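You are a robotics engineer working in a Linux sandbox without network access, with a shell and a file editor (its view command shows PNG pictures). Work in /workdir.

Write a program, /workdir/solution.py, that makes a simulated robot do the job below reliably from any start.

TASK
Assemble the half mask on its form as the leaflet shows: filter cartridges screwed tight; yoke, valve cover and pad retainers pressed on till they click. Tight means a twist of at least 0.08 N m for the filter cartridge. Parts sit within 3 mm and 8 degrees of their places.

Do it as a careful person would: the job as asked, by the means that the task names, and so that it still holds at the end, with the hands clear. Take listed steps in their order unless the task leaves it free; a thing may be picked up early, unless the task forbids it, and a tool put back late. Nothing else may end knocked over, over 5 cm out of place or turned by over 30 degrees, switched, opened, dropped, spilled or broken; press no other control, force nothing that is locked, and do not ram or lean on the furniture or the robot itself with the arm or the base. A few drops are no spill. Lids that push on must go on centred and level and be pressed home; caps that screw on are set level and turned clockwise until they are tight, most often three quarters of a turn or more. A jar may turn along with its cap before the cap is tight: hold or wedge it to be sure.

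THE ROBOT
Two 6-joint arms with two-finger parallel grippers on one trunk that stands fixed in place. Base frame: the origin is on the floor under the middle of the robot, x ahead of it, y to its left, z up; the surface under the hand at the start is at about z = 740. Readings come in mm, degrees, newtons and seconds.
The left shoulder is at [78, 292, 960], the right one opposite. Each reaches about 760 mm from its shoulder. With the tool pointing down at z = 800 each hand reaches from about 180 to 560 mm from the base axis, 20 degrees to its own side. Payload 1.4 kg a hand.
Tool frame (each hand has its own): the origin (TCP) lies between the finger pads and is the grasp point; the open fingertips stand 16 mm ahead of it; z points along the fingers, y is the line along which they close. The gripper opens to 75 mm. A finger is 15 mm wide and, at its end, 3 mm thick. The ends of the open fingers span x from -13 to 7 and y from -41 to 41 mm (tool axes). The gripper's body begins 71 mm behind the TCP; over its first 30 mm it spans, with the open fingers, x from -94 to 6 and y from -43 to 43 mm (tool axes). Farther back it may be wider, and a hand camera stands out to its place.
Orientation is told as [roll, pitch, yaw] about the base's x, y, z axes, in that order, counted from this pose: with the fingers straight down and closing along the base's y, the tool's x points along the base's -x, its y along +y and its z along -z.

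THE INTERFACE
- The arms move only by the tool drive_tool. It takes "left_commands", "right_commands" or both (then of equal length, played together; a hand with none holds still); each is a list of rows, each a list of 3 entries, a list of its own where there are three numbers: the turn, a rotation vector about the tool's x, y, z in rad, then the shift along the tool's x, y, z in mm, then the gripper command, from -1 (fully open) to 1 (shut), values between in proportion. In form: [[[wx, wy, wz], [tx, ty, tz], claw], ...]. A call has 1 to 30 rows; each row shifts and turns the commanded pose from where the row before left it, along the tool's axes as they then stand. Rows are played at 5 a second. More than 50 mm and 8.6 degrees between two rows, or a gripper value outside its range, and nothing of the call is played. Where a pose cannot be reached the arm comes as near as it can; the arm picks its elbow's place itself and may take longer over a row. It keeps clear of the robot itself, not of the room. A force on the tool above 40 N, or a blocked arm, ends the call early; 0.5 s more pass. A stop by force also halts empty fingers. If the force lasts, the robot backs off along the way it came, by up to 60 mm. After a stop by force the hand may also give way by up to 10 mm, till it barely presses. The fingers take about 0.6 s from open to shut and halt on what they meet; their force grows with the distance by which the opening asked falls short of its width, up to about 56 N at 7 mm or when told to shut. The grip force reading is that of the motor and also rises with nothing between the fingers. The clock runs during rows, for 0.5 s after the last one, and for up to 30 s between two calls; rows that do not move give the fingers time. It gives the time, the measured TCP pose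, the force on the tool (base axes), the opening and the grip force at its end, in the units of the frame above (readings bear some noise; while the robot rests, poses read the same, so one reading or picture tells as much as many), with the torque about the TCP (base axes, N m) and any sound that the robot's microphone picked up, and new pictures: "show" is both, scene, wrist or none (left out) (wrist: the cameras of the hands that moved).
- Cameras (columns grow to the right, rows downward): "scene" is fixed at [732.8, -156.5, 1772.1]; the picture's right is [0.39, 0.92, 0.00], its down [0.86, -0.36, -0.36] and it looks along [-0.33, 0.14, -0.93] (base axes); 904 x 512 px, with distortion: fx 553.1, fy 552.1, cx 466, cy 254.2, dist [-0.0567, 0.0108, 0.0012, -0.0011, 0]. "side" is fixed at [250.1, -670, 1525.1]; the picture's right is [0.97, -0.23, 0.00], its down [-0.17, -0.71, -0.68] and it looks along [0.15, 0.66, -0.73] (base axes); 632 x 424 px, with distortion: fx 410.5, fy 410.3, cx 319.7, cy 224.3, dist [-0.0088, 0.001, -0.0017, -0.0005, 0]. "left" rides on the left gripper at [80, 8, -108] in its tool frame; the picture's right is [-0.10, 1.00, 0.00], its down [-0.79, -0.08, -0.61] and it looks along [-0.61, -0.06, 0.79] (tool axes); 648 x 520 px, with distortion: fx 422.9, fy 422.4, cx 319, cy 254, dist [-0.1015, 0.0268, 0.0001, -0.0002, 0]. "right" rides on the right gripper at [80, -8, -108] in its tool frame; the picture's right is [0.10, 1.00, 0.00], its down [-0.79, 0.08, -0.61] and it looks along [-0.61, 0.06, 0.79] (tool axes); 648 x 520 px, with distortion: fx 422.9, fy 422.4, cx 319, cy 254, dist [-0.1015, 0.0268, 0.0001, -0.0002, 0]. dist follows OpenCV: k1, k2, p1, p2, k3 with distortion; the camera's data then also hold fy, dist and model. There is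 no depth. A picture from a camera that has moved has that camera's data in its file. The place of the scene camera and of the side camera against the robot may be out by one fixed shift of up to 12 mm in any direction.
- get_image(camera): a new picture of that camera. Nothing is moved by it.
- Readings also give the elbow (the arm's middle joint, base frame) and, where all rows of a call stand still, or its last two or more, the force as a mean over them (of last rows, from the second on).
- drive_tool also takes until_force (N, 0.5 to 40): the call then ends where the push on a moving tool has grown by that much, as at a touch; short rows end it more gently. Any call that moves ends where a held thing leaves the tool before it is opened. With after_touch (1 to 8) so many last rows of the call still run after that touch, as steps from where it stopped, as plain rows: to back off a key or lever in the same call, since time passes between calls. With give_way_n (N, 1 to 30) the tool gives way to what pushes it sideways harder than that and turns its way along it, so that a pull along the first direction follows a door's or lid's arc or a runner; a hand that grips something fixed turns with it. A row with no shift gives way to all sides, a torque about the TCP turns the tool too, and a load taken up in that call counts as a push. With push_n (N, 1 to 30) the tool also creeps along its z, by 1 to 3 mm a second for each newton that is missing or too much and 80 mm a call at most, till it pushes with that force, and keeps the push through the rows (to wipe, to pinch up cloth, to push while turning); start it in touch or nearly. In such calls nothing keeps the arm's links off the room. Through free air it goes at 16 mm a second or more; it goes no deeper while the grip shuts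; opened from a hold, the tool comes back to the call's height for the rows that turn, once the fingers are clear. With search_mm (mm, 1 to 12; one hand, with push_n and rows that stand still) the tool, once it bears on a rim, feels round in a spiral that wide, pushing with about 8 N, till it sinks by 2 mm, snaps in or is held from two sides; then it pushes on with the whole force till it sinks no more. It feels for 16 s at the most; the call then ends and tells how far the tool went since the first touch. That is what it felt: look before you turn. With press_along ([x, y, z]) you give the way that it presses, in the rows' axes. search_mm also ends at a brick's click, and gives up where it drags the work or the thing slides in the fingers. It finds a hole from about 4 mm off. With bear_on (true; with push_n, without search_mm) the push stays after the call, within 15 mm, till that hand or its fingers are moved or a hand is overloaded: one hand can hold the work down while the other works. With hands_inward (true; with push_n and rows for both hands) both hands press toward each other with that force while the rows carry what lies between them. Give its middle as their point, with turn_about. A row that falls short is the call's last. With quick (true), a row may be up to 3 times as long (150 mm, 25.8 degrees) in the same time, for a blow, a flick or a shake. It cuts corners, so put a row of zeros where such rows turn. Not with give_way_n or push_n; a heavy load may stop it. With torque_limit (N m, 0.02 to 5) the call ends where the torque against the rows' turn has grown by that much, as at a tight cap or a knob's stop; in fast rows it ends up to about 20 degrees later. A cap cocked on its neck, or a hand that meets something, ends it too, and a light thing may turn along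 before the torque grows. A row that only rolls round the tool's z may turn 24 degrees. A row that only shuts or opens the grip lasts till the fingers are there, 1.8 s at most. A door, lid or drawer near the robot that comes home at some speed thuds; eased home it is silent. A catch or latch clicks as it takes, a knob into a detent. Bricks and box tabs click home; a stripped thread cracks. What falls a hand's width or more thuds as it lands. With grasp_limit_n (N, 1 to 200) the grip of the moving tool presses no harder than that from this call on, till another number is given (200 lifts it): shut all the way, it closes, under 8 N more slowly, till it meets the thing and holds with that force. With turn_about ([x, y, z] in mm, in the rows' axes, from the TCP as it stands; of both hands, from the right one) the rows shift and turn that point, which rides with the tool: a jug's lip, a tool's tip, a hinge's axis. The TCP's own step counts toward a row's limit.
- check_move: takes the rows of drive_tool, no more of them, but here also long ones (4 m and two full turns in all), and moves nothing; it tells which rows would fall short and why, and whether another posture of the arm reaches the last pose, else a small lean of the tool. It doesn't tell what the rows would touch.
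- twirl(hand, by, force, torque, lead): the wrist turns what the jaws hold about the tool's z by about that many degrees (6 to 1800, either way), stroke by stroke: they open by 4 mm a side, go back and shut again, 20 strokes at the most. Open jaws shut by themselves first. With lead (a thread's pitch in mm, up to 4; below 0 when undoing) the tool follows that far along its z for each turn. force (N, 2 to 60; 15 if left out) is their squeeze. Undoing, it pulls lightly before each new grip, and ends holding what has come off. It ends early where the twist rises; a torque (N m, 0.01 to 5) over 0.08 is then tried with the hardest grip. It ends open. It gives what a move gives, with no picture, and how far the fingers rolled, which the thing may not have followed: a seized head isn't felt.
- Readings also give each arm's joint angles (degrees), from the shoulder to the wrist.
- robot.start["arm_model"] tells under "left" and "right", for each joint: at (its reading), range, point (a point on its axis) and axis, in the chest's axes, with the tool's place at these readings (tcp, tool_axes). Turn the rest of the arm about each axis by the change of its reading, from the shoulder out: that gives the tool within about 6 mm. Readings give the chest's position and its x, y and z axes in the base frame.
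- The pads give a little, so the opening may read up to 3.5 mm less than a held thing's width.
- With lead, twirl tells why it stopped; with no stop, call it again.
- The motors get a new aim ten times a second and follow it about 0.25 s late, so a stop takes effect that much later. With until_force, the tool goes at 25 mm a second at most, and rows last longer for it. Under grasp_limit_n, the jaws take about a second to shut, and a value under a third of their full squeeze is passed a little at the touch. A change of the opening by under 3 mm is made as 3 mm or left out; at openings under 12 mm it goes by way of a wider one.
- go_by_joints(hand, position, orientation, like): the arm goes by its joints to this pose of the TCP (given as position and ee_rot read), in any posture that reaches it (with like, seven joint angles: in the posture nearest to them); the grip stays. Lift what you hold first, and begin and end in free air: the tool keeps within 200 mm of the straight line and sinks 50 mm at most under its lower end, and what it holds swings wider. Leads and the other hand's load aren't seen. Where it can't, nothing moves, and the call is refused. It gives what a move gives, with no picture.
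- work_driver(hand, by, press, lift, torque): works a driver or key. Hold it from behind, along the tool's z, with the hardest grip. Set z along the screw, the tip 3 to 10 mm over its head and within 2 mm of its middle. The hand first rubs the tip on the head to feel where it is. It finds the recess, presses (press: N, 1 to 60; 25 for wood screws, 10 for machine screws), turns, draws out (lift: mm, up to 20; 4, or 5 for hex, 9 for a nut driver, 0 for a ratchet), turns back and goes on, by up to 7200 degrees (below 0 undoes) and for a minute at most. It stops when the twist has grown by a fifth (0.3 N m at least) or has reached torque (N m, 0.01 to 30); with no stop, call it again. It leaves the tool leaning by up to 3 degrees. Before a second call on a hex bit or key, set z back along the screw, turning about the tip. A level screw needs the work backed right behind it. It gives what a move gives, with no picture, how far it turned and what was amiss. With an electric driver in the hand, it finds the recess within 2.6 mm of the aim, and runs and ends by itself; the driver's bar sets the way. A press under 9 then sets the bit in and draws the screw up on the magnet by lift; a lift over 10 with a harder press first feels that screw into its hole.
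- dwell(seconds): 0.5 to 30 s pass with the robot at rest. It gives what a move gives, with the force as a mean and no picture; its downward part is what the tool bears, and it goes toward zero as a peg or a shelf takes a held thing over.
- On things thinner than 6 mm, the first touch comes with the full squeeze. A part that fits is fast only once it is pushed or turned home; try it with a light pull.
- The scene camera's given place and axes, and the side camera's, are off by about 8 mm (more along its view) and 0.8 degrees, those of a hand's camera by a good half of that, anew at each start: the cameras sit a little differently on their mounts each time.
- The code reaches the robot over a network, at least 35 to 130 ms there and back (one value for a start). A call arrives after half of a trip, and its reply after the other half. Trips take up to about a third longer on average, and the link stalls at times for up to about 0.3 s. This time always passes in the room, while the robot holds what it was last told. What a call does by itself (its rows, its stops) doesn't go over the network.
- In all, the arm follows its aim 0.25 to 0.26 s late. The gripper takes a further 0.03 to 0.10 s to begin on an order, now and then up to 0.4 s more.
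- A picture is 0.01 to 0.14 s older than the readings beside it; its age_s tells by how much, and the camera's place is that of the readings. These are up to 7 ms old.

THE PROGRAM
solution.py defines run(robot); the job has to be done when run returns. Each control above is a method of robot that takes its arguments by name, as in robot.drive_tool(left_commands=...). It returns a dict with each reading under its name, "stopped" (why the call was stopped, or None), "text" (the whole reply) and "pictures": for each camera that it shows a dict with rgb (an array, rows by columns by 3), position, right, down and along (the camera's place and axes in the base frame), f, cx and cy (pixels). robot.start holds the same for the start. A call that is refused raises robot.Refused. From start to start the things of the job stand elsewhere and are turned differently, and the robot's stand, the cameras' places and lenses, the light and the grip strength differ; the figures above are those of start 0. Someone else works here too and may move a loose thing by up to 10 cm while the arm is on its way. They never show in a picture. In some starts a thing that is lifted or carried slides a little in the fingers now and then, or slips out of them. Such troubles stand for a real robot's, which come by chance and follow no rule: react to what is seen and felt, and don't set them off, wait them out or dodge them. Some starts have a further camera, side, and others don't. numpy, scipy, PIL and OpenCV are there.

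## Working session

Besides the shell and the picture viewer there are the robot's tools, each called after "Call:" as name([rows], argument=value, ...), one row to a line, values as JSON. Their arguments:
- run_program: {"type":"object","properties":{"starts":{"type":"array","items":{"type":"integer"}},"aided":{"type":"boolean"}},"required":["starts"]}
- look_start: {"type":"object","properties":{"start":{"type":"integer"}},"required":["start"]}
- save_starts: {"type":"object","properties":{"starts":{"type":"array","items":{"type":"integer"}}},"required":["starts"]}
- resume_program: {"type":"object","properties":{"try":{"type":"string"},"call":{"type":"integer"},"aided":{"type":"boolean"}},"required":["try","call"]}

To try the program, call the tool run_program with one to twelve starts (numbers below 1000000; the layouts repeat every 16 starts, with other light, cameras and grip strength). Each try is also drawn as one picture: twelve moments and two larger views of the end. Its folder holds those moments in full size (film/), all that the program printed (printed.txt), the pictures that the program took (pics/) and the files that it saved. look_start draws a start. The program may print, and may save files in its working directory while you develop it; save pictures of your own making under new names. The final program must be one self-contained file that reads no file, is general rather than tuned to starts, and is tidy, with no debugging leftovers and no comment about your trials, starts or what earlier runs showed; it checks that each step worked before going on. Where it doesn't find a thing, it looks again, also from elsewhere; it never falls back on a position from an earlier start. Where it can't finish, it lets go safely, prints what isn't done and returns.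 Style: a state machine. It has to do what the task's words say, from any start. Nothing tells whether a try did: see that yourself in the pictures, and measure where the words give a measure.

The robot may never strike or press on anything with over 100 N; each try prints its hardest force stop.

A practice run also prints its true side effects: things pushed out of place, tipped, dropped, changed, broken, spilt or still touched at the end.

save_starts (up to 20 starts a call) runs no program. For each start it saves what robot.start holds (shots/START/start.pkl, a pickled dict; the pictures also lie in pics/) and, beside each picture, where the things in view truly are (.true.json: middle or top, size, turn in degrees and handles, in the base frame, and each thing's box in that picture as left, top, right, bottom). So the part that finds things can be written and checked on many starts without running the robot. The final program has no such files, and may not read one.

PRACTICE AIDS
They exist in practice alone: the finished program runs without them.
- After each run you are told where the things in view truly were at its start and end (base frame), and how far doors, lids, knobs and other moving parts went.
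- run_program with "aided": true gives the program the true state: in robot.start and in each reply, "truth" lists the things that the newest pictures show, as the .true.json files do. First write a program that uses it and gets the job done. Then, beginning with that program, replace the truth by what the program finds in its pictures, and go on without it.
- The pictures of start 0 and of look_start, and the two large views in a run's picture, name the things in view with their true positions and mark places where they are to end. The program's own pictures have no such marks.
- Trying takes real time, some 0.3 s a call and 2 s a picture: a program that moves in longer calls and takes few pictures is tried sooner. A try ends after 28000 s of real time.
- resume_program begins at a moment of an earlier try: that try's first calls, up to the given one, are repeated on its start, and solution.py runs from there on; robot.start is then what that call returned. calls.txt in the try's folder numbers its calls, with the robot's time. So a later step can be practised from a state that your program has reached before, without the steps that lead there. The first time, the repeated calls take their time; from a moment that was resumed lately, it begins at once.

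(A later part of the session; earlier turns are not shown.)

```bash
cd /workdir/dev; cat src/s80_plan.py src/s50_map.py; cat dbg.py cfg.py off.py st.py vv.py build.sh
```

```text
# ---------------------------------------------------------------- choosing grips and ways

class Seat:
    """Where a part belongs, in the frame of the thing that takes it (mm).

    `mouth` and `rest` are heights over the seat: where the two first meet, and where the part lies till it is fast.
    A press-on part is pushed with the fingertips `span` apart."""

    def __init__(self, kind, base, at, mouth, rest=0.0, yaw=0.0, within=0.7, span=None, screwed=False, leans=(0,)):
        self.kind, self.base, self.local, self.mouth, self.rest = kind, base, upright(at, yaw), mouth, rest
        self.within, self.span, self.screwed, self.leans = within, span, screwed, leans
        self.part, self.hold, self.pressed, self.done, self.troubles, self.rounds = None, None, False, False, 0, 0

    @property
    def place(self):
        return self.base.part.place @ self.local


Carry = collections.namedtuple("Carry", "score arm grip width spot", defaults=(-99.0, None, None, 0.0, None))


def opening(width):
    return min(75.0, width + 23)


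def lean_cost(lean):
    """A part goes on best when it is level; at a steep lean it can wedge."""
    return 0.4 * np.abs(lean) + 2 * np.maximum(np.abs(lean) - 16, 0)


def grip_comforts(bench, arm, thing, place, without=(), leans=(0,)):
    """The comfort of each of a thing's grips with it at `place`, or rolled about its own x by one of the `leans`.
    Poses near those in which it could not be taken count less."""
    kind, scores = thing.kind, np.full(len(thing.kind.grips), -99.0)
    for width, lean in itertools.product(np.unique(kind.widths), leans):
        some = kind.widths == width
        poses = place @ pose(turn=rot(X * lean * DEG)) @ kind.grips[some]
        comforts = bench.comfort(arm, poses, opening(width), [thing, *without])
        scores[some] = np.maximum(scores[some], comforts - lean_cost(lean))
    for T in thing.bad_grips:
        steps = inv(T) @ place @ kind.grips
        cosines = (np.einsum("kii->k", steps[:, :3, :3]) - 1) / 2
        alike = (np.linalg.norm(steps[:, :3, 3], axis=1) < 25) & (cosines > np.cos(18 * DEG))
        scores[alike & (scores > 0)] *= 0.6
    return scores


def departures(bench, thing, place):
    """For each arm, the comfort of each grip on a thing that stands at a place."""
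    return {arm: grip_comforts(bench, arm, thing, place) for arm in bench.arms.values()}


def arrivals(bench, thing, goal, without=(), leans=(0,)):
    """For each arm and grip, the best comfort at a goal over the turns that make no difference to the part."""
    period, around, found = thing.kind.period, len(Kind.AROUND), {}
    for arm in bench.arms.values():
        comforts = np.max([grip_comforts(bench, arm, thing, goal @ upright((0, 0, 0), turn), without, leans)
                           for turn in np.arange(0, 360, period or 360)], 0)
        found[arm] = comforts if period else np.tile(comforts.reshape(around, -1).max(0), around)
    return found


def best_carry(kind, takes, gives, steepness):
    """The best arm and grip from each arm's comforts at both ends. Tilts that hide a seat cost by `steepness`."""
    best, beyond = Carry(), kind.tilts - np.clip(kind.tilts, 0, 30)
    for arm in takes:
        take, give = takes[arm], gives[arm]
        score = np.minimum(take, give) + 0.25 * (take + give) - kind.costs
        score -= 0.12 * np.abs(kind.tilts - 12) + steepness * beyond ** 2
        score[np.minimum(take, give) < 0] = -99
        best = better(best, Carry(score.max(), arm, kind.grips[score.argmax()], kind.widths[score.argmax()]))
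    return best


def free_spots(bench, thing, near):
    """Places on the bare table with room for a thing, the handiest first."""
    x, y = np.mgrid[280:481:25, -330:331:30].reshape(2, -1)
    gaps = level_gaps(np.c_[x, y], bench.lumps([thing]), thing.kind.radius)
    cells = (np.c_[x, y] - Survey.GRID[0, 0]).T / Survey.STEP
    bare = ndimage.map_coordinates(bench.openness, cells, order=1) - thing.kind.radius
    handy = np.minimum(gaps, 55) - 100 * (bare < 5) - 0.08 * np.hypot(x - near[0], y - near[1])
    handy -= 0.12 * np.abs(x - 380) + 0.1 * np.maximum(np.abs(y) - 120, 0)
    spots = []
    for k in np.argsort(-handy):
        if gaps[k] > 14 and all(np.hypot(x[k] - a, y[k] - b) > 70 for a, b, _ in spots):
            spots.append((x[k], y[k], bench.room.table))
    return spots


def plan_carry(bench, thing, seat):
    """The carry that brings a thing to its seat, or else to a spot on the table from which it will go there well."""
    kind, takes = thing.kind, departures(bench, thing, thing.place)
    gives = arrivals(bench, thing, seat.place, [seat.base.part], seat.leans)
    best, ideal = best_carry(kind, takes, gives, 0.04), best_carry(kind, gives, gives, 0.04).score
    if max(take.max() for take in takes.values()) < 0:
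        return best
    period = max(kind.period, 1)
    for at, yaw in itertools.product(free_spots(bench, thing, seat.place[:2, 3])[:5], np.arange(0, period, 30)):
        if best.score > min(12, ideal - 5.5):
            break
        spot = upright(at, yaw_of(seat.place) + wrap(yaw * 7 % period))
        onward = best_carry(kind, departures(bench, thing, spot), gives, 0.04)
        if onward.score - 5 > best.score:
            first = best_carry(kind, takes, arrivals(bench, thing, spot), 0.0)
            best = better(best, first._replace(score=min(first.score + 6, onward.score - 5), spot=spot))
    return best


def plan_clearing(bench, thing):
    """The carry that brings a thing to any handy spot on the table."""
    takes, best = departures(bench, thing, thing.place), Carry()
    for spot in map(upright, free_spots(bench, thing, thing.place[:2, 3])[:3]):
        best = better(best, best_carry(thing.kind, takes, arrivals(bench, thing, spot), 0.0)._replace(spot=spot))
    return best


def plan_rescue(bench, thing):
    """The carry for a stray part: the fingers close across its axis, and come as nearly from its top as they can."""
    kind, place, best = thing.kind, thing.place, Carry()
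    deeper = 0.15 * kind.widths[0] * np.sin(min(lean_of(place), 90) * DEG)
    for arm, short in itertools.product(bench.arms.values(), (0, 0.14, 0.28)):
        foot = apply(place, kind.middle) - kind.middle + Z * (short * kind.height - deeper)
        level = upright(foot, yaw_of(place) * bool(kind.period))
        grips, comforts = inv(place) @ level @ kind.grips, grip_comforts(bench, arm, thing, level)
        askew, tilts = np.abs(grips[:, 2, 1]), np.arctan2(-grips[:, 2, 0], -grips[:, 2, 2]) / DEG
        score = np.minimum(comforts, 12) - 40 * (askew + short) - kind.costs
        score -= 0.4 * np.maximum(np.abs(tilts - 10) - 30, 0) + 0.05 * np.abs(kind.tilts - 12)
        score[(comforts < 0) | (askew > 0.6)] = -99
        best = better(best, Carry(score.max(), arm, grips[score.argmax()], kind.widths[score.argmax()]))
    return best


def plan_stance(bench, arm, goal, without, leans=(0,), any_turn=False, about=X):
    """How the held part is best turned and rolled as it comes down on a goal; None if the hand cannot get it there."""
    kind = arm.load.kind
    turns = np.arange(0, 360, 5 if any_turn or not kind.period else kind.period)
    stances = np.array([upright((0, 0, 0), turn) @ pose(turn=rot(about * lean * DEG))
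                        for lean in leans for turn in turns])
    comforts = bench.comfort(arm, goal @ stances @ inv(arm.in_hand), arm.width + 10, without)
    scores = comforts - np.repeat(lean_cost(leans), len(turns))
    return stances[scores.argmax()] if comforts.max() > 0 else None


def plan_rest(bench, arm, spot):
    """The pose in which the held part is let go at a spot: on the table, else just over it, else leaning."""
    about, rim = arm.in_hand[1, :3], np.vstack([data[:, 0] for data, *_ in arm.load.kind.shape.edges])
    options = [(height, 0, any_turn) for height in (0, 3, 6, 10) for any_turn in (False, True)]
    options += [(2 - min((rim @ rot(about * lean * DEG)[2]).min(), 0), lean, True)
                for size in range(8, 140, 8) for lean in (-size, size)]
    for height, lean, any_turn in options:
        stance = plan_stance(bench, arm, raised(spot, height), [], (lean,), any_turn, about)
        if stance is not None:
            return raised(spot, height) @ stance
    return None


def plan_spot(bench, arm):
    """A spot on the table where the held part can be set down, as upright as may be."""
    rests = {at: plan_rest(bench, arm, upright(at)) for at in free_spots(bench, arm.load, arm.tool[:2, 3])}
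    leans = {at: lean_of(rest) + 2 * rank for rank, (at, rest) in enumerate(rests.items()) if rest is not None}
    if not leans:
        raise Trouble(f"there is no room for the {arm.load.kind.name}")
    return upright(min(leans, key=leans.get))


def plan_drag(bench, thing):
    """The arm, the tool's pose with the shut fingertips just behind a thing, and the shift that draws it in.
    The yoke is drawn by its nearer end, which also swings it round. A thing on the mask is pushed off it.
    Gives None if no fingertip gets behind it."""
    kind, middle, options = thing.kind, apply(thing.place, thing.kind.middle), []
    middle[2] = middle[2] - 4 if middle[2] > bench.room.table + 45 else bench.room.table
    lumps, shares = bench.lumps([thing]), np.linspace(0, 1, 8)[:, None]
    lumps = lumps[lumps[:, 6] > middle[2]]
    for arm, angle, length in itertools.product(bench.arms.values(), np.arange(0, 360, 20), (45, 75)):
        way = rot(Z * angle * DEG)[:, 0]
        track = middle + shares * length * way
        gaps = level_gaps(track, lumps, kind.radius)
        if gaps.min() > min(gaps[0] - 2, 5):
            reach = np.hypot(*(track[-1] - waist(arm.hand))[:2])
            options.append((0.3 * min(gaps[-1], 30) - 0.15 * abs(reach - 400), arm, way, length))
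    leans = np.array(list(itertools.product((-20, 0, 20), range(5, 66, 3), range(-60, 61, 30))))
    for _, arm, way, length in sorted(options, key=lambda option: -option[0])[:14]:
        out, lengthwise = middle - waist(arm.hand), thing.place[:3, 0]
        nearer_end = middle - 25 * np.copysign(1, lengthwise @ out) * lengthwise
        anchor, half = (nearer_end, 10) if kind is YOKE else (middle, kind.radius)
        axes = [leaning(bearing_of(out) + turn, tilt) @ rot(Z * roll * DEG) for turn, tilt, roll in leans]
        for behind in np.arange(7, 45, 6):
            poses = np.array([pose(anchor - (half + behind) * way + 4 * Z - R @ TIP, R) for R in axes])
            scores = bench.comfort(arm, poses, 0, rise=20) - np.abs(leans) @ (0.1, 0.15, 0.1)
            T, shift = poses[scores.argmax()], (behind + length) * way
            stroke = np.array([moved(T, step) for step in shares * shift])
            if scores.max() > -90 and bench.comfort(arm, stroke, 0, [thing], rise=20).min() > 0:
                return arm, T, shift
    return None


def plan_push(bench, point, span, without, facing=None):
    """The arm and the tool's axes for pushing down on a point: upright, and near the azimuth `facing` if given."""
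    best = (-np.inf, None, None)
    for arm in bench.arms.values():
        bearing = bearing_of(point - waist(arm.hand))
        azimuths = bearing + np.arange(-40, 41, 5)
        for tilt in np.arange(4, 50, 2):
            poses = np.array([pose(point - R @ TIP, R) for R in (leaning(azimuth, tilt) for azimuth in azimuths)])
            comforts = bench.comfort(arm, poses, span, without, rise=20)
            scores = np.minimum(comforts, 11) - 0.8 * tilt - 0.08 * np.abs(azimuths - bearing)
            if facing is not None:
                scores -= 0.6 * np.maximum(np.abs(wrap(azimuths - facing)) - 12, 0)
            best = better(best, (scores.max(), arm, poses[scores.argmax(), :3, :3]))
    if best[0] < -90:
        raise Trouble("no hand can push there")
    return best[1:]


def plan_strokes(bench, thing):
    """The arm, the tilt and the arc of azimuths (first, last) over which a cartridge is turned at one grip."""
    azimuths, best = np.arange(-120, 120, 3.0), (0, None)
    for arm, tilt in itertools.product(bench.arms.values(), np.arange(10, 46, 5)):
        poses = np.array([pose(thing.place[:3, 3]) @ thing.kind.grip(0, 0, azimuth, tilt) for azimuth in azimuths])
        arcs, count = ndimage.label(bench.comfort(arm, poses, 68, [thing], rise=10) > 7)
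        for arc in (azimuths[arcs == k + 1] for k in range(count)):
            half = min(np.ptp(arc), 96) / 2
            best = better(best, (2 * half - 0.6 * tilt, arm, tilt, arc.mean() + half, arc.mean() - half))
    if best[1] is None:
        raise Trouble("no hand can turn it")
    return best[1:]


# ---------------------------------------------------------------- what is known about the room and the arms

class Map:
    """A Kalman filter over the joints' offsets, the table's height, the scene camera's error and the things' places."""

    OFFSETS = {"left": slice(0, 6), "right": slice(6, 12)}
    SCENE = slice(13, 19)
    SAG = np.array([0, 0.12, 0.04, 1.0, 0.8, 0]) / 100
    PLAY = np.array([0.2, 0.14, 0.14, 0.2, 0.2, 0.25])

    def __init__(self):
        self.state = np.r_[np.tile([0, -1.0, 0, -0.2, 0, 0], 2), 740.0, np.zeros(6)]
        self.cover = np.diag(np.r_[np.tile([1.4, 1.2, 1.3, 2.4, 1.6, 2.7], 2), 2.5, np.repeat((0.8 * DEG, 9), 3)] ** 2)
        self.vantages = {}

    @property
    def table(self):
        return self.state[12]

    def joint_error(self, hand, q):
        """True minus read joint angles: fixed offsets, and the sag under the hand's weight."""
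        T, axes, points = chain(hand, q)
        levers = (axes * np.cross(apply(T, (-35, 0, -120)) - points, -Z)).sum(1)
        return self.state[self.OFFSETS[hand]] + self.SAG * levers

    def add(self):
        """Room for one more thing: x, y, height over the table, yaw."""
        self.state, self.cover = np.pad(self.state, (0, 4)), np.pad(self.cover, (0, 4))
        return slice(len(self.state) - 4, len(self.state))

    def put(self, slot, T, doubt):
        self.state[slot] = (*T[:2, 3], T[2, 3] - self.table, yaw_of(T))
        self.cover[slot], self.cover[:, slot] = 0, 0
        self.cover[slot, slot] = np.diag(np.square(doubt))

    def tie_to_scene(self, slot, camera):
        """A place read from the scene camera's picture shares that camera's error."""
        ray = self.place(slot)[:3, 3] - camera[:3, 3]
        slopes = np.eye(len(self.state))
        slopes[slot, self.SCENE][:2] = (np.eye(3) - np.outer(ray, Z) / ray[2])[:2] @ np.c_[-skew(ray), np.eye(3)]
        self.cover = slopes @ self.cover @ slopes.T

    def loosen(self, slot, doubt):
        self.cover[slot, slot] += np.diag(np.square(doubt))

    def place(self, slot):
        x, y, lift, yaw = self.state[slot]
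        return upright((x, y, self.table + lift), yaw)

    def camera(self, view):
        """Where a hand's camera truly was for a picture."""
        return chain(view.hand, view.q + self.joint_error(view.hand, view.q))[0] @ view.tool

    def predict(self, view, slot):
        """A thing's pose in a hand camera's frame, its covariance, and its slopes against the state."""
        tool, axes, points = chain(view.hand, view.q + self.joint_error(view.hand, view.q))
        back, place = inv(tool @ view.tool), self.place(slot)
        R, T = back[:3, :3], back @ place
        H = np.zeros((6, len(self.state)))
        joints = -DEG * np.vstack([R @ axes.T, R @ np.cross(axes, place[:3, 3] - points).T])
        H[:, self.OFFSETS[view.hand]] = joints
        H[3:, 12] = R @ Z
        H[:, slot] = np.block([[np.zeros((3, 3)), DEG * R[:, 2:]], [R, np.zeros((3, 1))]])
        noise = (joints * self.PLAY) @ (joints * self.PLAY).T + spread(T, 0.3, (0.2, 0.2, 0.1), 0.5, 0.15)
        return T, H @ self.cover @ H.T + noise, H

    def learn(self, view, slot, fit):
        """Take in a fit, unless it is one more of a well known thing from the same place."""
        same_vantage = np.linalg.norm(view.pose[:3, 3] - self.vantages.get(slot.start, 0)) < 30
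        if same_vantage and self.cover[slot, slot][0, 0] < 4:
            return
        self.vantages[slot.start] = view.pose[:3, 3]
        T, S, H = self.predict(view, slot)
        gain = self.cover @ H.T @ np.linalg.inv(S)
        self.state += gain @ difference(fit.T, T)
        self.cover -= gain @ (S - fit.covariance) @ gain.T


# ---- debugging hooks (development only)
import pickle, time, io, traceback, os
np.set_printoptions(suppress=True, precision=2, linewidth=220)
DBG = dict(n=0, view=None, im=None, log=open('log.txt', 'w'), t0=time.time(), calls=0, t=0, truth=None, raw=None, step=0)
RESUME, STOP_AFTER = None, None
def log(*a):
    print(*a, file=DBG['log']); DBG['log'].flush()
def _flush():
    if DBG['im'] is not None: cv2.imwrite('v%03d.jpg' % (DBG['n'] - 1), DBG['im'][::-1, ::-1, ::-1], [1, 80])
    DBG['im'] = None
_view = Arm.view
def view_(self):
    _flush(); v = _view(self); raw = DBG['raw']
    v.n = DBG['n']; DBG['n'] += 1; DBG['view'] = v
    DBG['im'] = cv2.resize((255 * (v.rgb / 255).clip(0, 1) ** .7).astype(np.uint8), None, fx=2, fy=2, interpolation=cv2.INTER_CUBIC)
    data = dict(raw['pictures'][self.hand]); rgb = data.pop('rgb')
    pickle.dump(dict(data=data, call=DBG['calls'], eye=self.eye, mount=self.mount, width=self.width, hand=self.hand, truth=raw.get('truth'), in_hand=self.in_hand, load=self.load and self.load.kind.name, tool=self.seen_tool(), gripped=self.gripped, room=(self.room.state.copy(), self.room.cover.astype(np.float32)),
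                     things=[(t.kind.name, t.state) for t in DBG['job'].bench.things]), open('v%03d.pkl' % v.n, 'wb'))
    return v
Arm.view = view_
_fit = Fit.__init__
def fit_(self, picture, shape, *a, **k):
    _fit(self, picture, shape, *a, **k); DBG['fit'] = self
Fit.__init__ = fit_
def draw(f):
    if hasattr(f, 'hits') and DBG['im'] is not None:
        for q, h in zip(f.outline.pixels, f.hits):
            cv2.circle(DBG['im'], tuple(np.rint((q * 2 + .5) * 4).astype(int)), 4, (0, 255, 0) if h > .5 else (255, 0, 0), -1, cv2.LINE_AA, 2)
def fs(r=None): f = r or DBG['fit']; draw(f); return 's %.2f n %d sur %.1f' % (f.score, f.count, getattr(f, 'surprise', 0))
_see = Bench.see
def see_(self, arm, view, thing, *a, **k):
    r = _see(self, arm, view, thing, *a, **k)
    log('    v%03d see' % view.n, thing.kind.name, 'OK' if r else 'FAIL', fs(), 'at', thing.place[:3, 3].round(1), '%.1f' % yaw_of(thing.place), 'drift', (arm.seen_tool()[:3, 3] - arm.tool[:3, 3]).round(1)); return r
Bench.see = see_
_sl = Bench.see_load
def sl_(self, arm, view, *a, **k):
    old = arm.in_hand.copy(); r = _sl(self, arm, view, *a, **k)
    log('    v%03d load' % view.n, arm.load.kind.name, 'OK' if r else 'FAIL', fs(r), 'moved', (arm.in_hand[:3, 3] - old[:3, 3]).round(1), (rotvec(arm.in_hand @ inv(old)) / DEG).round(1), 'w %.1f' % arm.width); return r
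Bench.see_load = sl_
_jump = Arm.jump
def jump_(self, T):
    try: _jump(self, T)
    finally:
        d = (self.seen_tool() - T)[:3, 3]; DBG.setdefault('jumps', open('jumps.txt', 'w') if 'jumps' not in DBG else None)
        print(DBG['calls'], self.hand, self.settled, *T[:3, 3].round(1), *d.round(2), *self.bias[3:].round(2), *self.q.round(2), self.load.kind.weight if self.load else -1, file=DBG['jumps'], flush=True)
        if np.abs(d).max() > 6: log('      jump miss', d.round(1), 'F', self.reading('force'))
Arm.jump = jump_
_settle = Arm.settle
def settle_(self, T, point=TIP, *a, **k):
    n = self.settled; r = _settle(self, T, point, *a, **k); log('      settle', self.settled - n, (apply(self.seen_tool(), point) - apply(T, point)).round(1)); return r
Arm.settle = settle_
def _moved(name):
    f = getattr(Arm, name)
    def g(self, *a, **k):
        T = self.read; r = f(self, *a, **k); d = (self.read - T)[:3, 3]
        if np.abs(d).max() > .7: log('      ' + name, np.round(a, 1), 'moved', d.round(1))
        return r
    setattr(Arm, name, g)
_moved('grip'); _moved('relax')
_work = Arm.work
def work_(self, steps, *a, **k):
    r = _work(self, steps, *a, **k); log('      work', len(steps), np.round(steps[-1][1], 1), 'F', self.reading('force'), 'T', self.reading('wrist_torque'), 'az %.0f' % yaw_of(self.tool @ pose(turn=DOWN)), r); return r
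Arm.work = work_
_sight = Job.sight
def sight_(self, **k):
    E = _sight(self, **k); log('   sight', E[:3, 3], (rotvec(E) / DEG).round(1)); return E
Job.sight = sight_
_measure = Job.measure
def measure_(self, seat, *a):
    E = _measure(self, seat, *a); log('   measure', seat.kind.name, None if E is None else E[:3, 3]); return E
Job.measure = measure_
_fa = Bench.fit_anyhow
def fa_(self, arm, view, thing, middle):
    r = _fa(self, arm, view, thing, middle); log('    v%03d anyhow' % view.n, middle.round(), '-> %.2f' % r[0], apply(r[1], thing.kind.middle).round(), 'lean %.0f' % lean_of(r[1]), '|', short(DBG['truth'])); return r
Bench.fit_anyhow = fa_
def short(T=None, near=None):
    T = T or DBG['truth'] or []
    return ' '.join('%s:%d,%d,%d/%d/%d' % (''.join(w[:3] for w in t['name'].split()), *t['centre'], t['yaw'], t['tilt']) for t in T if t['centre'][2] > 768 or t['tilt'] > 3)
class Counting:
    def __init__(self, robot): self.r = robot; self.start = robot.start; self.Refused = robot.Refused
    def __getattr__(self, name):
        f = getattr(self.r, name)
        def g(**k):
            try: r = f(**k)
            except self.Refused as e: log('  REFUSED', name, e); raise
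            DBG['calls'] += 1; DBG['raw'] = r; DBG['t'] = r.get('t', DBG['t'])
            if r.get('pictures'): DBG['truth'] = r.get('truth')
            if r.get('stopped'): log('  t=%.0f c%d STOPPED' % (DBG['t'], DBG['calls']), r['stopped'])
            extra = {k: v for k, v in r.items() if k not in ('pictures', 'text', 'truth', 't', 'stopped', 'stops so far', 'taken') and not k.startswith(('left_', 'right_', 'chest', 'left joints', 'right joints'))}
            if extra and (r.get('stopped') or list(extra) != DBG.get('extra') or 'heard' in extra): log('  t=%.0f c%d reply' % (DBG['t'], DBG['calls']), extra)
            DBG['extra'] = list(extra)
            return r
        return g
def _ids(robot):
    ids = {'robot': robot}
    for n, v in globals().items():
        if isinstance(v, Kind) or isinstance(v, type) and n in ('Job', 'Bench', 'Arm', 'Map', 'Thing', 'Seat', 'Carry', 'State'): ids[n] = v
    ids.update({'State.' + s.name: s for s in State}); return ids
def save(job):
    names = {id(v): n for n, v in _ids(job.robot).items()}
    class P(pickle.Pickler):
        def persistent_id(self, o): return 'none' if isinstance(o, Shape) else names.get(id(o))
    job.bench.arms['left'].readings.pop('pictures', None); job.bench.arms['left'].readings.pop('truth', None)
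    mishaps = vars(job).pop('mishaps')
    try: P(open('state_%d.pkl' % DBG['calls'], 'wb')).dump((job, DBG['calls'], DBG['t']))
    finally: job.mishaps = mishaps
def restore(robot, path):
    ids = dict(_ids(robot), none=None)
    class U(pickle.Unpickler):
        def persistent_load(self, n): return ids[n]
    job, DBG['calls'], DBG['t'] = U(open(path, 'rb')).load()
    robot.start = dict(pickle.load(open('/workdir/shots/0/start.pkl', 'rb'))); fresh = Job(robot)
    for o, f in [(job, fresh), (job.bench, fresh.bench), *zip(job.seats, fresh.seats), *zip(job.bench.arms.values(), fresh.bench.arms.values()), *zip(job.bench.things, fresh.bench.things)]:
        for k, v in vars(f).items():
            if k not in vars(o) or isinstance(o, Seat) and k in ('local', 'mouth', 'rest', 'within', 'span', 'leans'): setattr(o, k, v)
    for a in job.bench.arms.values():
        if a.load: a.shapes = [a.load.kind.shape.squashed(a.in_hand[1, :3], share) for share in np.arange(1, 0.999 - a.load.kind.softness, -0.025)]
    return job
_print = print
def run(robot):
    global print
    def print(*a, **k):
        _print(*a, **k)
        if not k: log('!!', *a)
    robot = Counting(robot)
    job = DBG['job'] = restore(robot, RESUME) if RESUME else Job(robot)
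    if RESUME and job.state is State.FETCH: job.state = State.CHOOSE
    while job.state is not State.END:
        save(job); seat = job.seat
        log('== c%d t%.0f wall %.0f cpu %.0f' % (DBG['calls'], DBG['t'], time.time() - DBG['t0'], time.process_time()), job.state.name, seat and seat.kind.name, job.arm and job.arm.hand, '|', short())
        state = job.state
        try: job.step()
        except Exception: log(traceback.format_exc()); _flush(); raise
        _flush()
        if state is State.CHOOSE and job.state is State.FETCH:
            c, k = job.carry, job.thing.kind; log('  plan', k.name, job.thing.place[:2, 3], '%.1f' % c.score, c.arm.hand, 'tilt %.0f' % (np.arctan2(-c.grip[2, 0], -c.grip[2, 2]) / DEG), 'w', c.width, job.thing.state, '%.0f' % lean_of(job.thing.place), 'spot', None if c.spot is None else c.spot[:2, 3])
        if state is State.SURVEY: log('  things', ' | '.join('%s %s %d,%d' % (t.kind.name[:6], t.state[:3], *t.place[:2, 3]) for t in job.bench.things), 'clutter', len(job.bench.clutter or []))
        if state is State.CALIBRATE: log('  offsets', job.bench.room.state[:19], [a.eye[:3, 3] for a in job.bench.arms.values()])
        if STOP_AFTER and STOP_AFTER(job): break
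    log('== end c%d t%.0f wall %.0f' % (DBG['calls'], DBG['t'], time.time() - DBG['t0']), 'done', sum(s.done for s in job.seats), 'troubles', [s.troubles for s in job.seats])
STOP_AFTER = lambda job: job.seat and job.seat.troubles > 8
# offline replay of a saved view: from off import *; b,a,v = view('038_start1', 0)
import glob,pickle,json,sys,os,time,cv2,numpy as np
exec(''.join(open(f).read() for f in sorted(glob.glob(os.environ.get('SRC','/workdir/dev/src')+'/s*.py'))))
np.set_printoptions(suppress=True, precision=2, linewidth=220)
KINDS={k.name:k for k in list(globals().values()) if isinstance(k,Kind)}
class R:
    start=pickle.load(open('/workdir/shots/0/start.pkl','rb')); Refused=RuntimeError
def view(run,n):
    d=pickle.load(open('/workdir/runs/%s/v%03d.pkl'%(run,n),'rb'))
    f=[p for p in sorted(glob.glob('/workdir/runs/%s/pics/*.png'%run),key=lambda p:int(os.path.basename(p).split('_')[0])) if ('left' in p or 'right' in p) and '/000_' not in p][n]
    data=dict(d['data'],rgb=cv2.imread(f)[:,:,::-1]); job=Job(R); b=job.bench
    b.room.state,b.room.cover=d['room'][0].copy(),d['room'][1].astype(float)
    for t,(_,st) in zip(b.things,d['things']): t.state=st
    a=b.arms[d['hand']]; a.eye=d['eye']; v=Picture(data); v.hand=d['hand']; read=v.pose@inv(d.get('mount',a.mount)); v.q=joints_for(v.hand,read); v.mask_hand(a.eye,d['width'])
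    a.readings.update({v.hand+'_position':read[:3,3],v.hand+'_ee_rot':Rotation.from_matrix(read[:3,:3]@DOWN.T).as_euler('xyz',degrees=True),v.hand+'_grip_width':d['width']})
    a.drift=d['tool']@inv(a.tool); a.in_hand,a.gripped=d['in_hand'],d['gripped']
    if d['load']:
        a.load=b.all(KINDS[d['load']],'held')[0]; a.shapes=[a.load.kind.shape.squashed(a.in_hand[1,:3],s) for s in np.arange(1,.999-a.load.kind.softness,-.025)]
    v.truth=d['truth']; v.job=job
    return b,a,v
def show(v,fits,crop=None,z=2):
    im=cv2.resize((255*(v.rgb/255).clip(0,1)**.7).astype(np.uint8),None,fx=z,fy=z,interpolation=cv2.INTER_CUBIC)
    for f in fits:
        if f and f.count:
            for q,h in zip(f.outline.pixels,f.hits): cv2.circle(im,tuple(np.rint(((q+.5)*z-.5)*4).astype(int)),4,(0,255,0) if h>.5 else (255,0,0),-1,cv2.LINE_AA,2)
    im=im[::-1,::-1]
    return im if crop is None else im[crop[1]*z//2:crop[3]*z//2,crop[0]*z//2:crop[2]*z//2]
# offline state loader: from st import *; job = load('043_start7', 74)
import glob,pickle,os,sys
os.makedirs('/tmp/st',exist_ok=True); _cwd=os.getcwd(); os.chdir('/tmp/st')
exec(''.join(open(f).read() for f in sorted(glob.glob(os.environ.get('SRC','/workdir/dev/src')+'/s*.py'))+['/workdir/dev/dbg.py']))
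os.chdir(_cwd)
class R:
    start=None; Refused=RuntimeError
def load(run,n):
    r=R(); job=DBG['job']=restore(r,'/workdir/runs/%s/state_%d.pkl'%(run,n)); return job
import sys,cv2,numpy as np,glob
from mont import mont
# vv.py run n1 n2 ... [crop x0,y0,x1,y1] [cols]
run=glob.glob('/workdir/runs/%s*'%sys.argv[1])[0]; a=sys.argv[2:]; crop=None; cols=2; sc=None
for x in list(a):
    if ',' in x: crop=list(map(int,x.split(','))); a.remove(x)
    elif x.startswith('c'): cols=int(x[1:]); a.remove(x)
    elif x.startswith('s'): sc=float(x[1:]); a.remove(x)
ims=[cv2.imread(run+'/v%03d.jpg'%int(n))[:,:,::-1] for n in a]
if crop: ims=[i[crop[1]:crop[3],crop[0]:crop[2]] for i in ims]
cols=min(cols,len(ims))
mont(ims,cols,'/tmp/v.png',sc or min(1.0,1400/cols/ims[0].shape[1]),a)
#!/bin/bash
# usage: build.sh extra.py ...   (concatenates src + extras)
cd /workdir/dev; cat src/s*.py "$@" > ../solution.py; python -c "import ast;ast.parse(open('/workdir/solution.py').read())"
```

```bash
cd /workdir/dev; ./build.sh; wc /workdir/solution.py; cat sub.py lg.sh hl.sh
```

```text
  2370  15141 120575 /workdir/solution.py
def sub(f,a,b,n=1):
    s=open(f).read(); assert s.count(a)>=1,(f,a); open(f,'w').write(s.replace(a,b) if n==0 else s.replace(a,b,n))
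A,B,J,P,T,S,M,F,PT=['src/'+n+'.py' for n in 's60_arm s70_bench s90_job s80_plan s55_things s65_search s50_map s30_fit s25_parts'.split()]
#!/bin/bash
# lg.sh RUN 'from-regex' nlines [grep -v regex]
f=/workdir/runs/$1/log.txt
n=$(grep -n -m1 -E "$2" $f | cut -d: -f1)
tail -n +$n $f | grep -v -E "${4:-zzzz}" | head -n ${3:-40} | sed -E 's/ wall [0-9]+ cpu [0-9]+//; s/lea:[^ ]*//; s/(outval|stryok|valcov):[^ ]*\/[0-3] //g' | cut -c1-${W:-190}
#!/bin/bash
# hl.sh RUN [from] [n]: short log of hunts
grep -E '^==|^!!|DROPPED|anyhow|plan |FAIL|no drop' /workdir/runs/$1*/log.txt | sed -n "/${2:-==}/,\$p" | grep -v -E 'CHOOSE|RECOVER' | sed -E 's/ wall [0-9]+ cpu [0-9]+//; s/lea:[^ ]*//; s/(outval|stryok|valcov|inlval|masfac):[^ ]*,(783|808|82[01])\/[-0-9]*\/[0-3] ?//g; s/(filcar:[-0-9,]*,826|duspad:[-0-9,]*,844|padret:[-0-9,]*,845)\/[-0-9]*\/[0-2] ?//g; s/drift.*//; s/ +/ /g' | cut -c1-140 | head -n ${3:-70}
```

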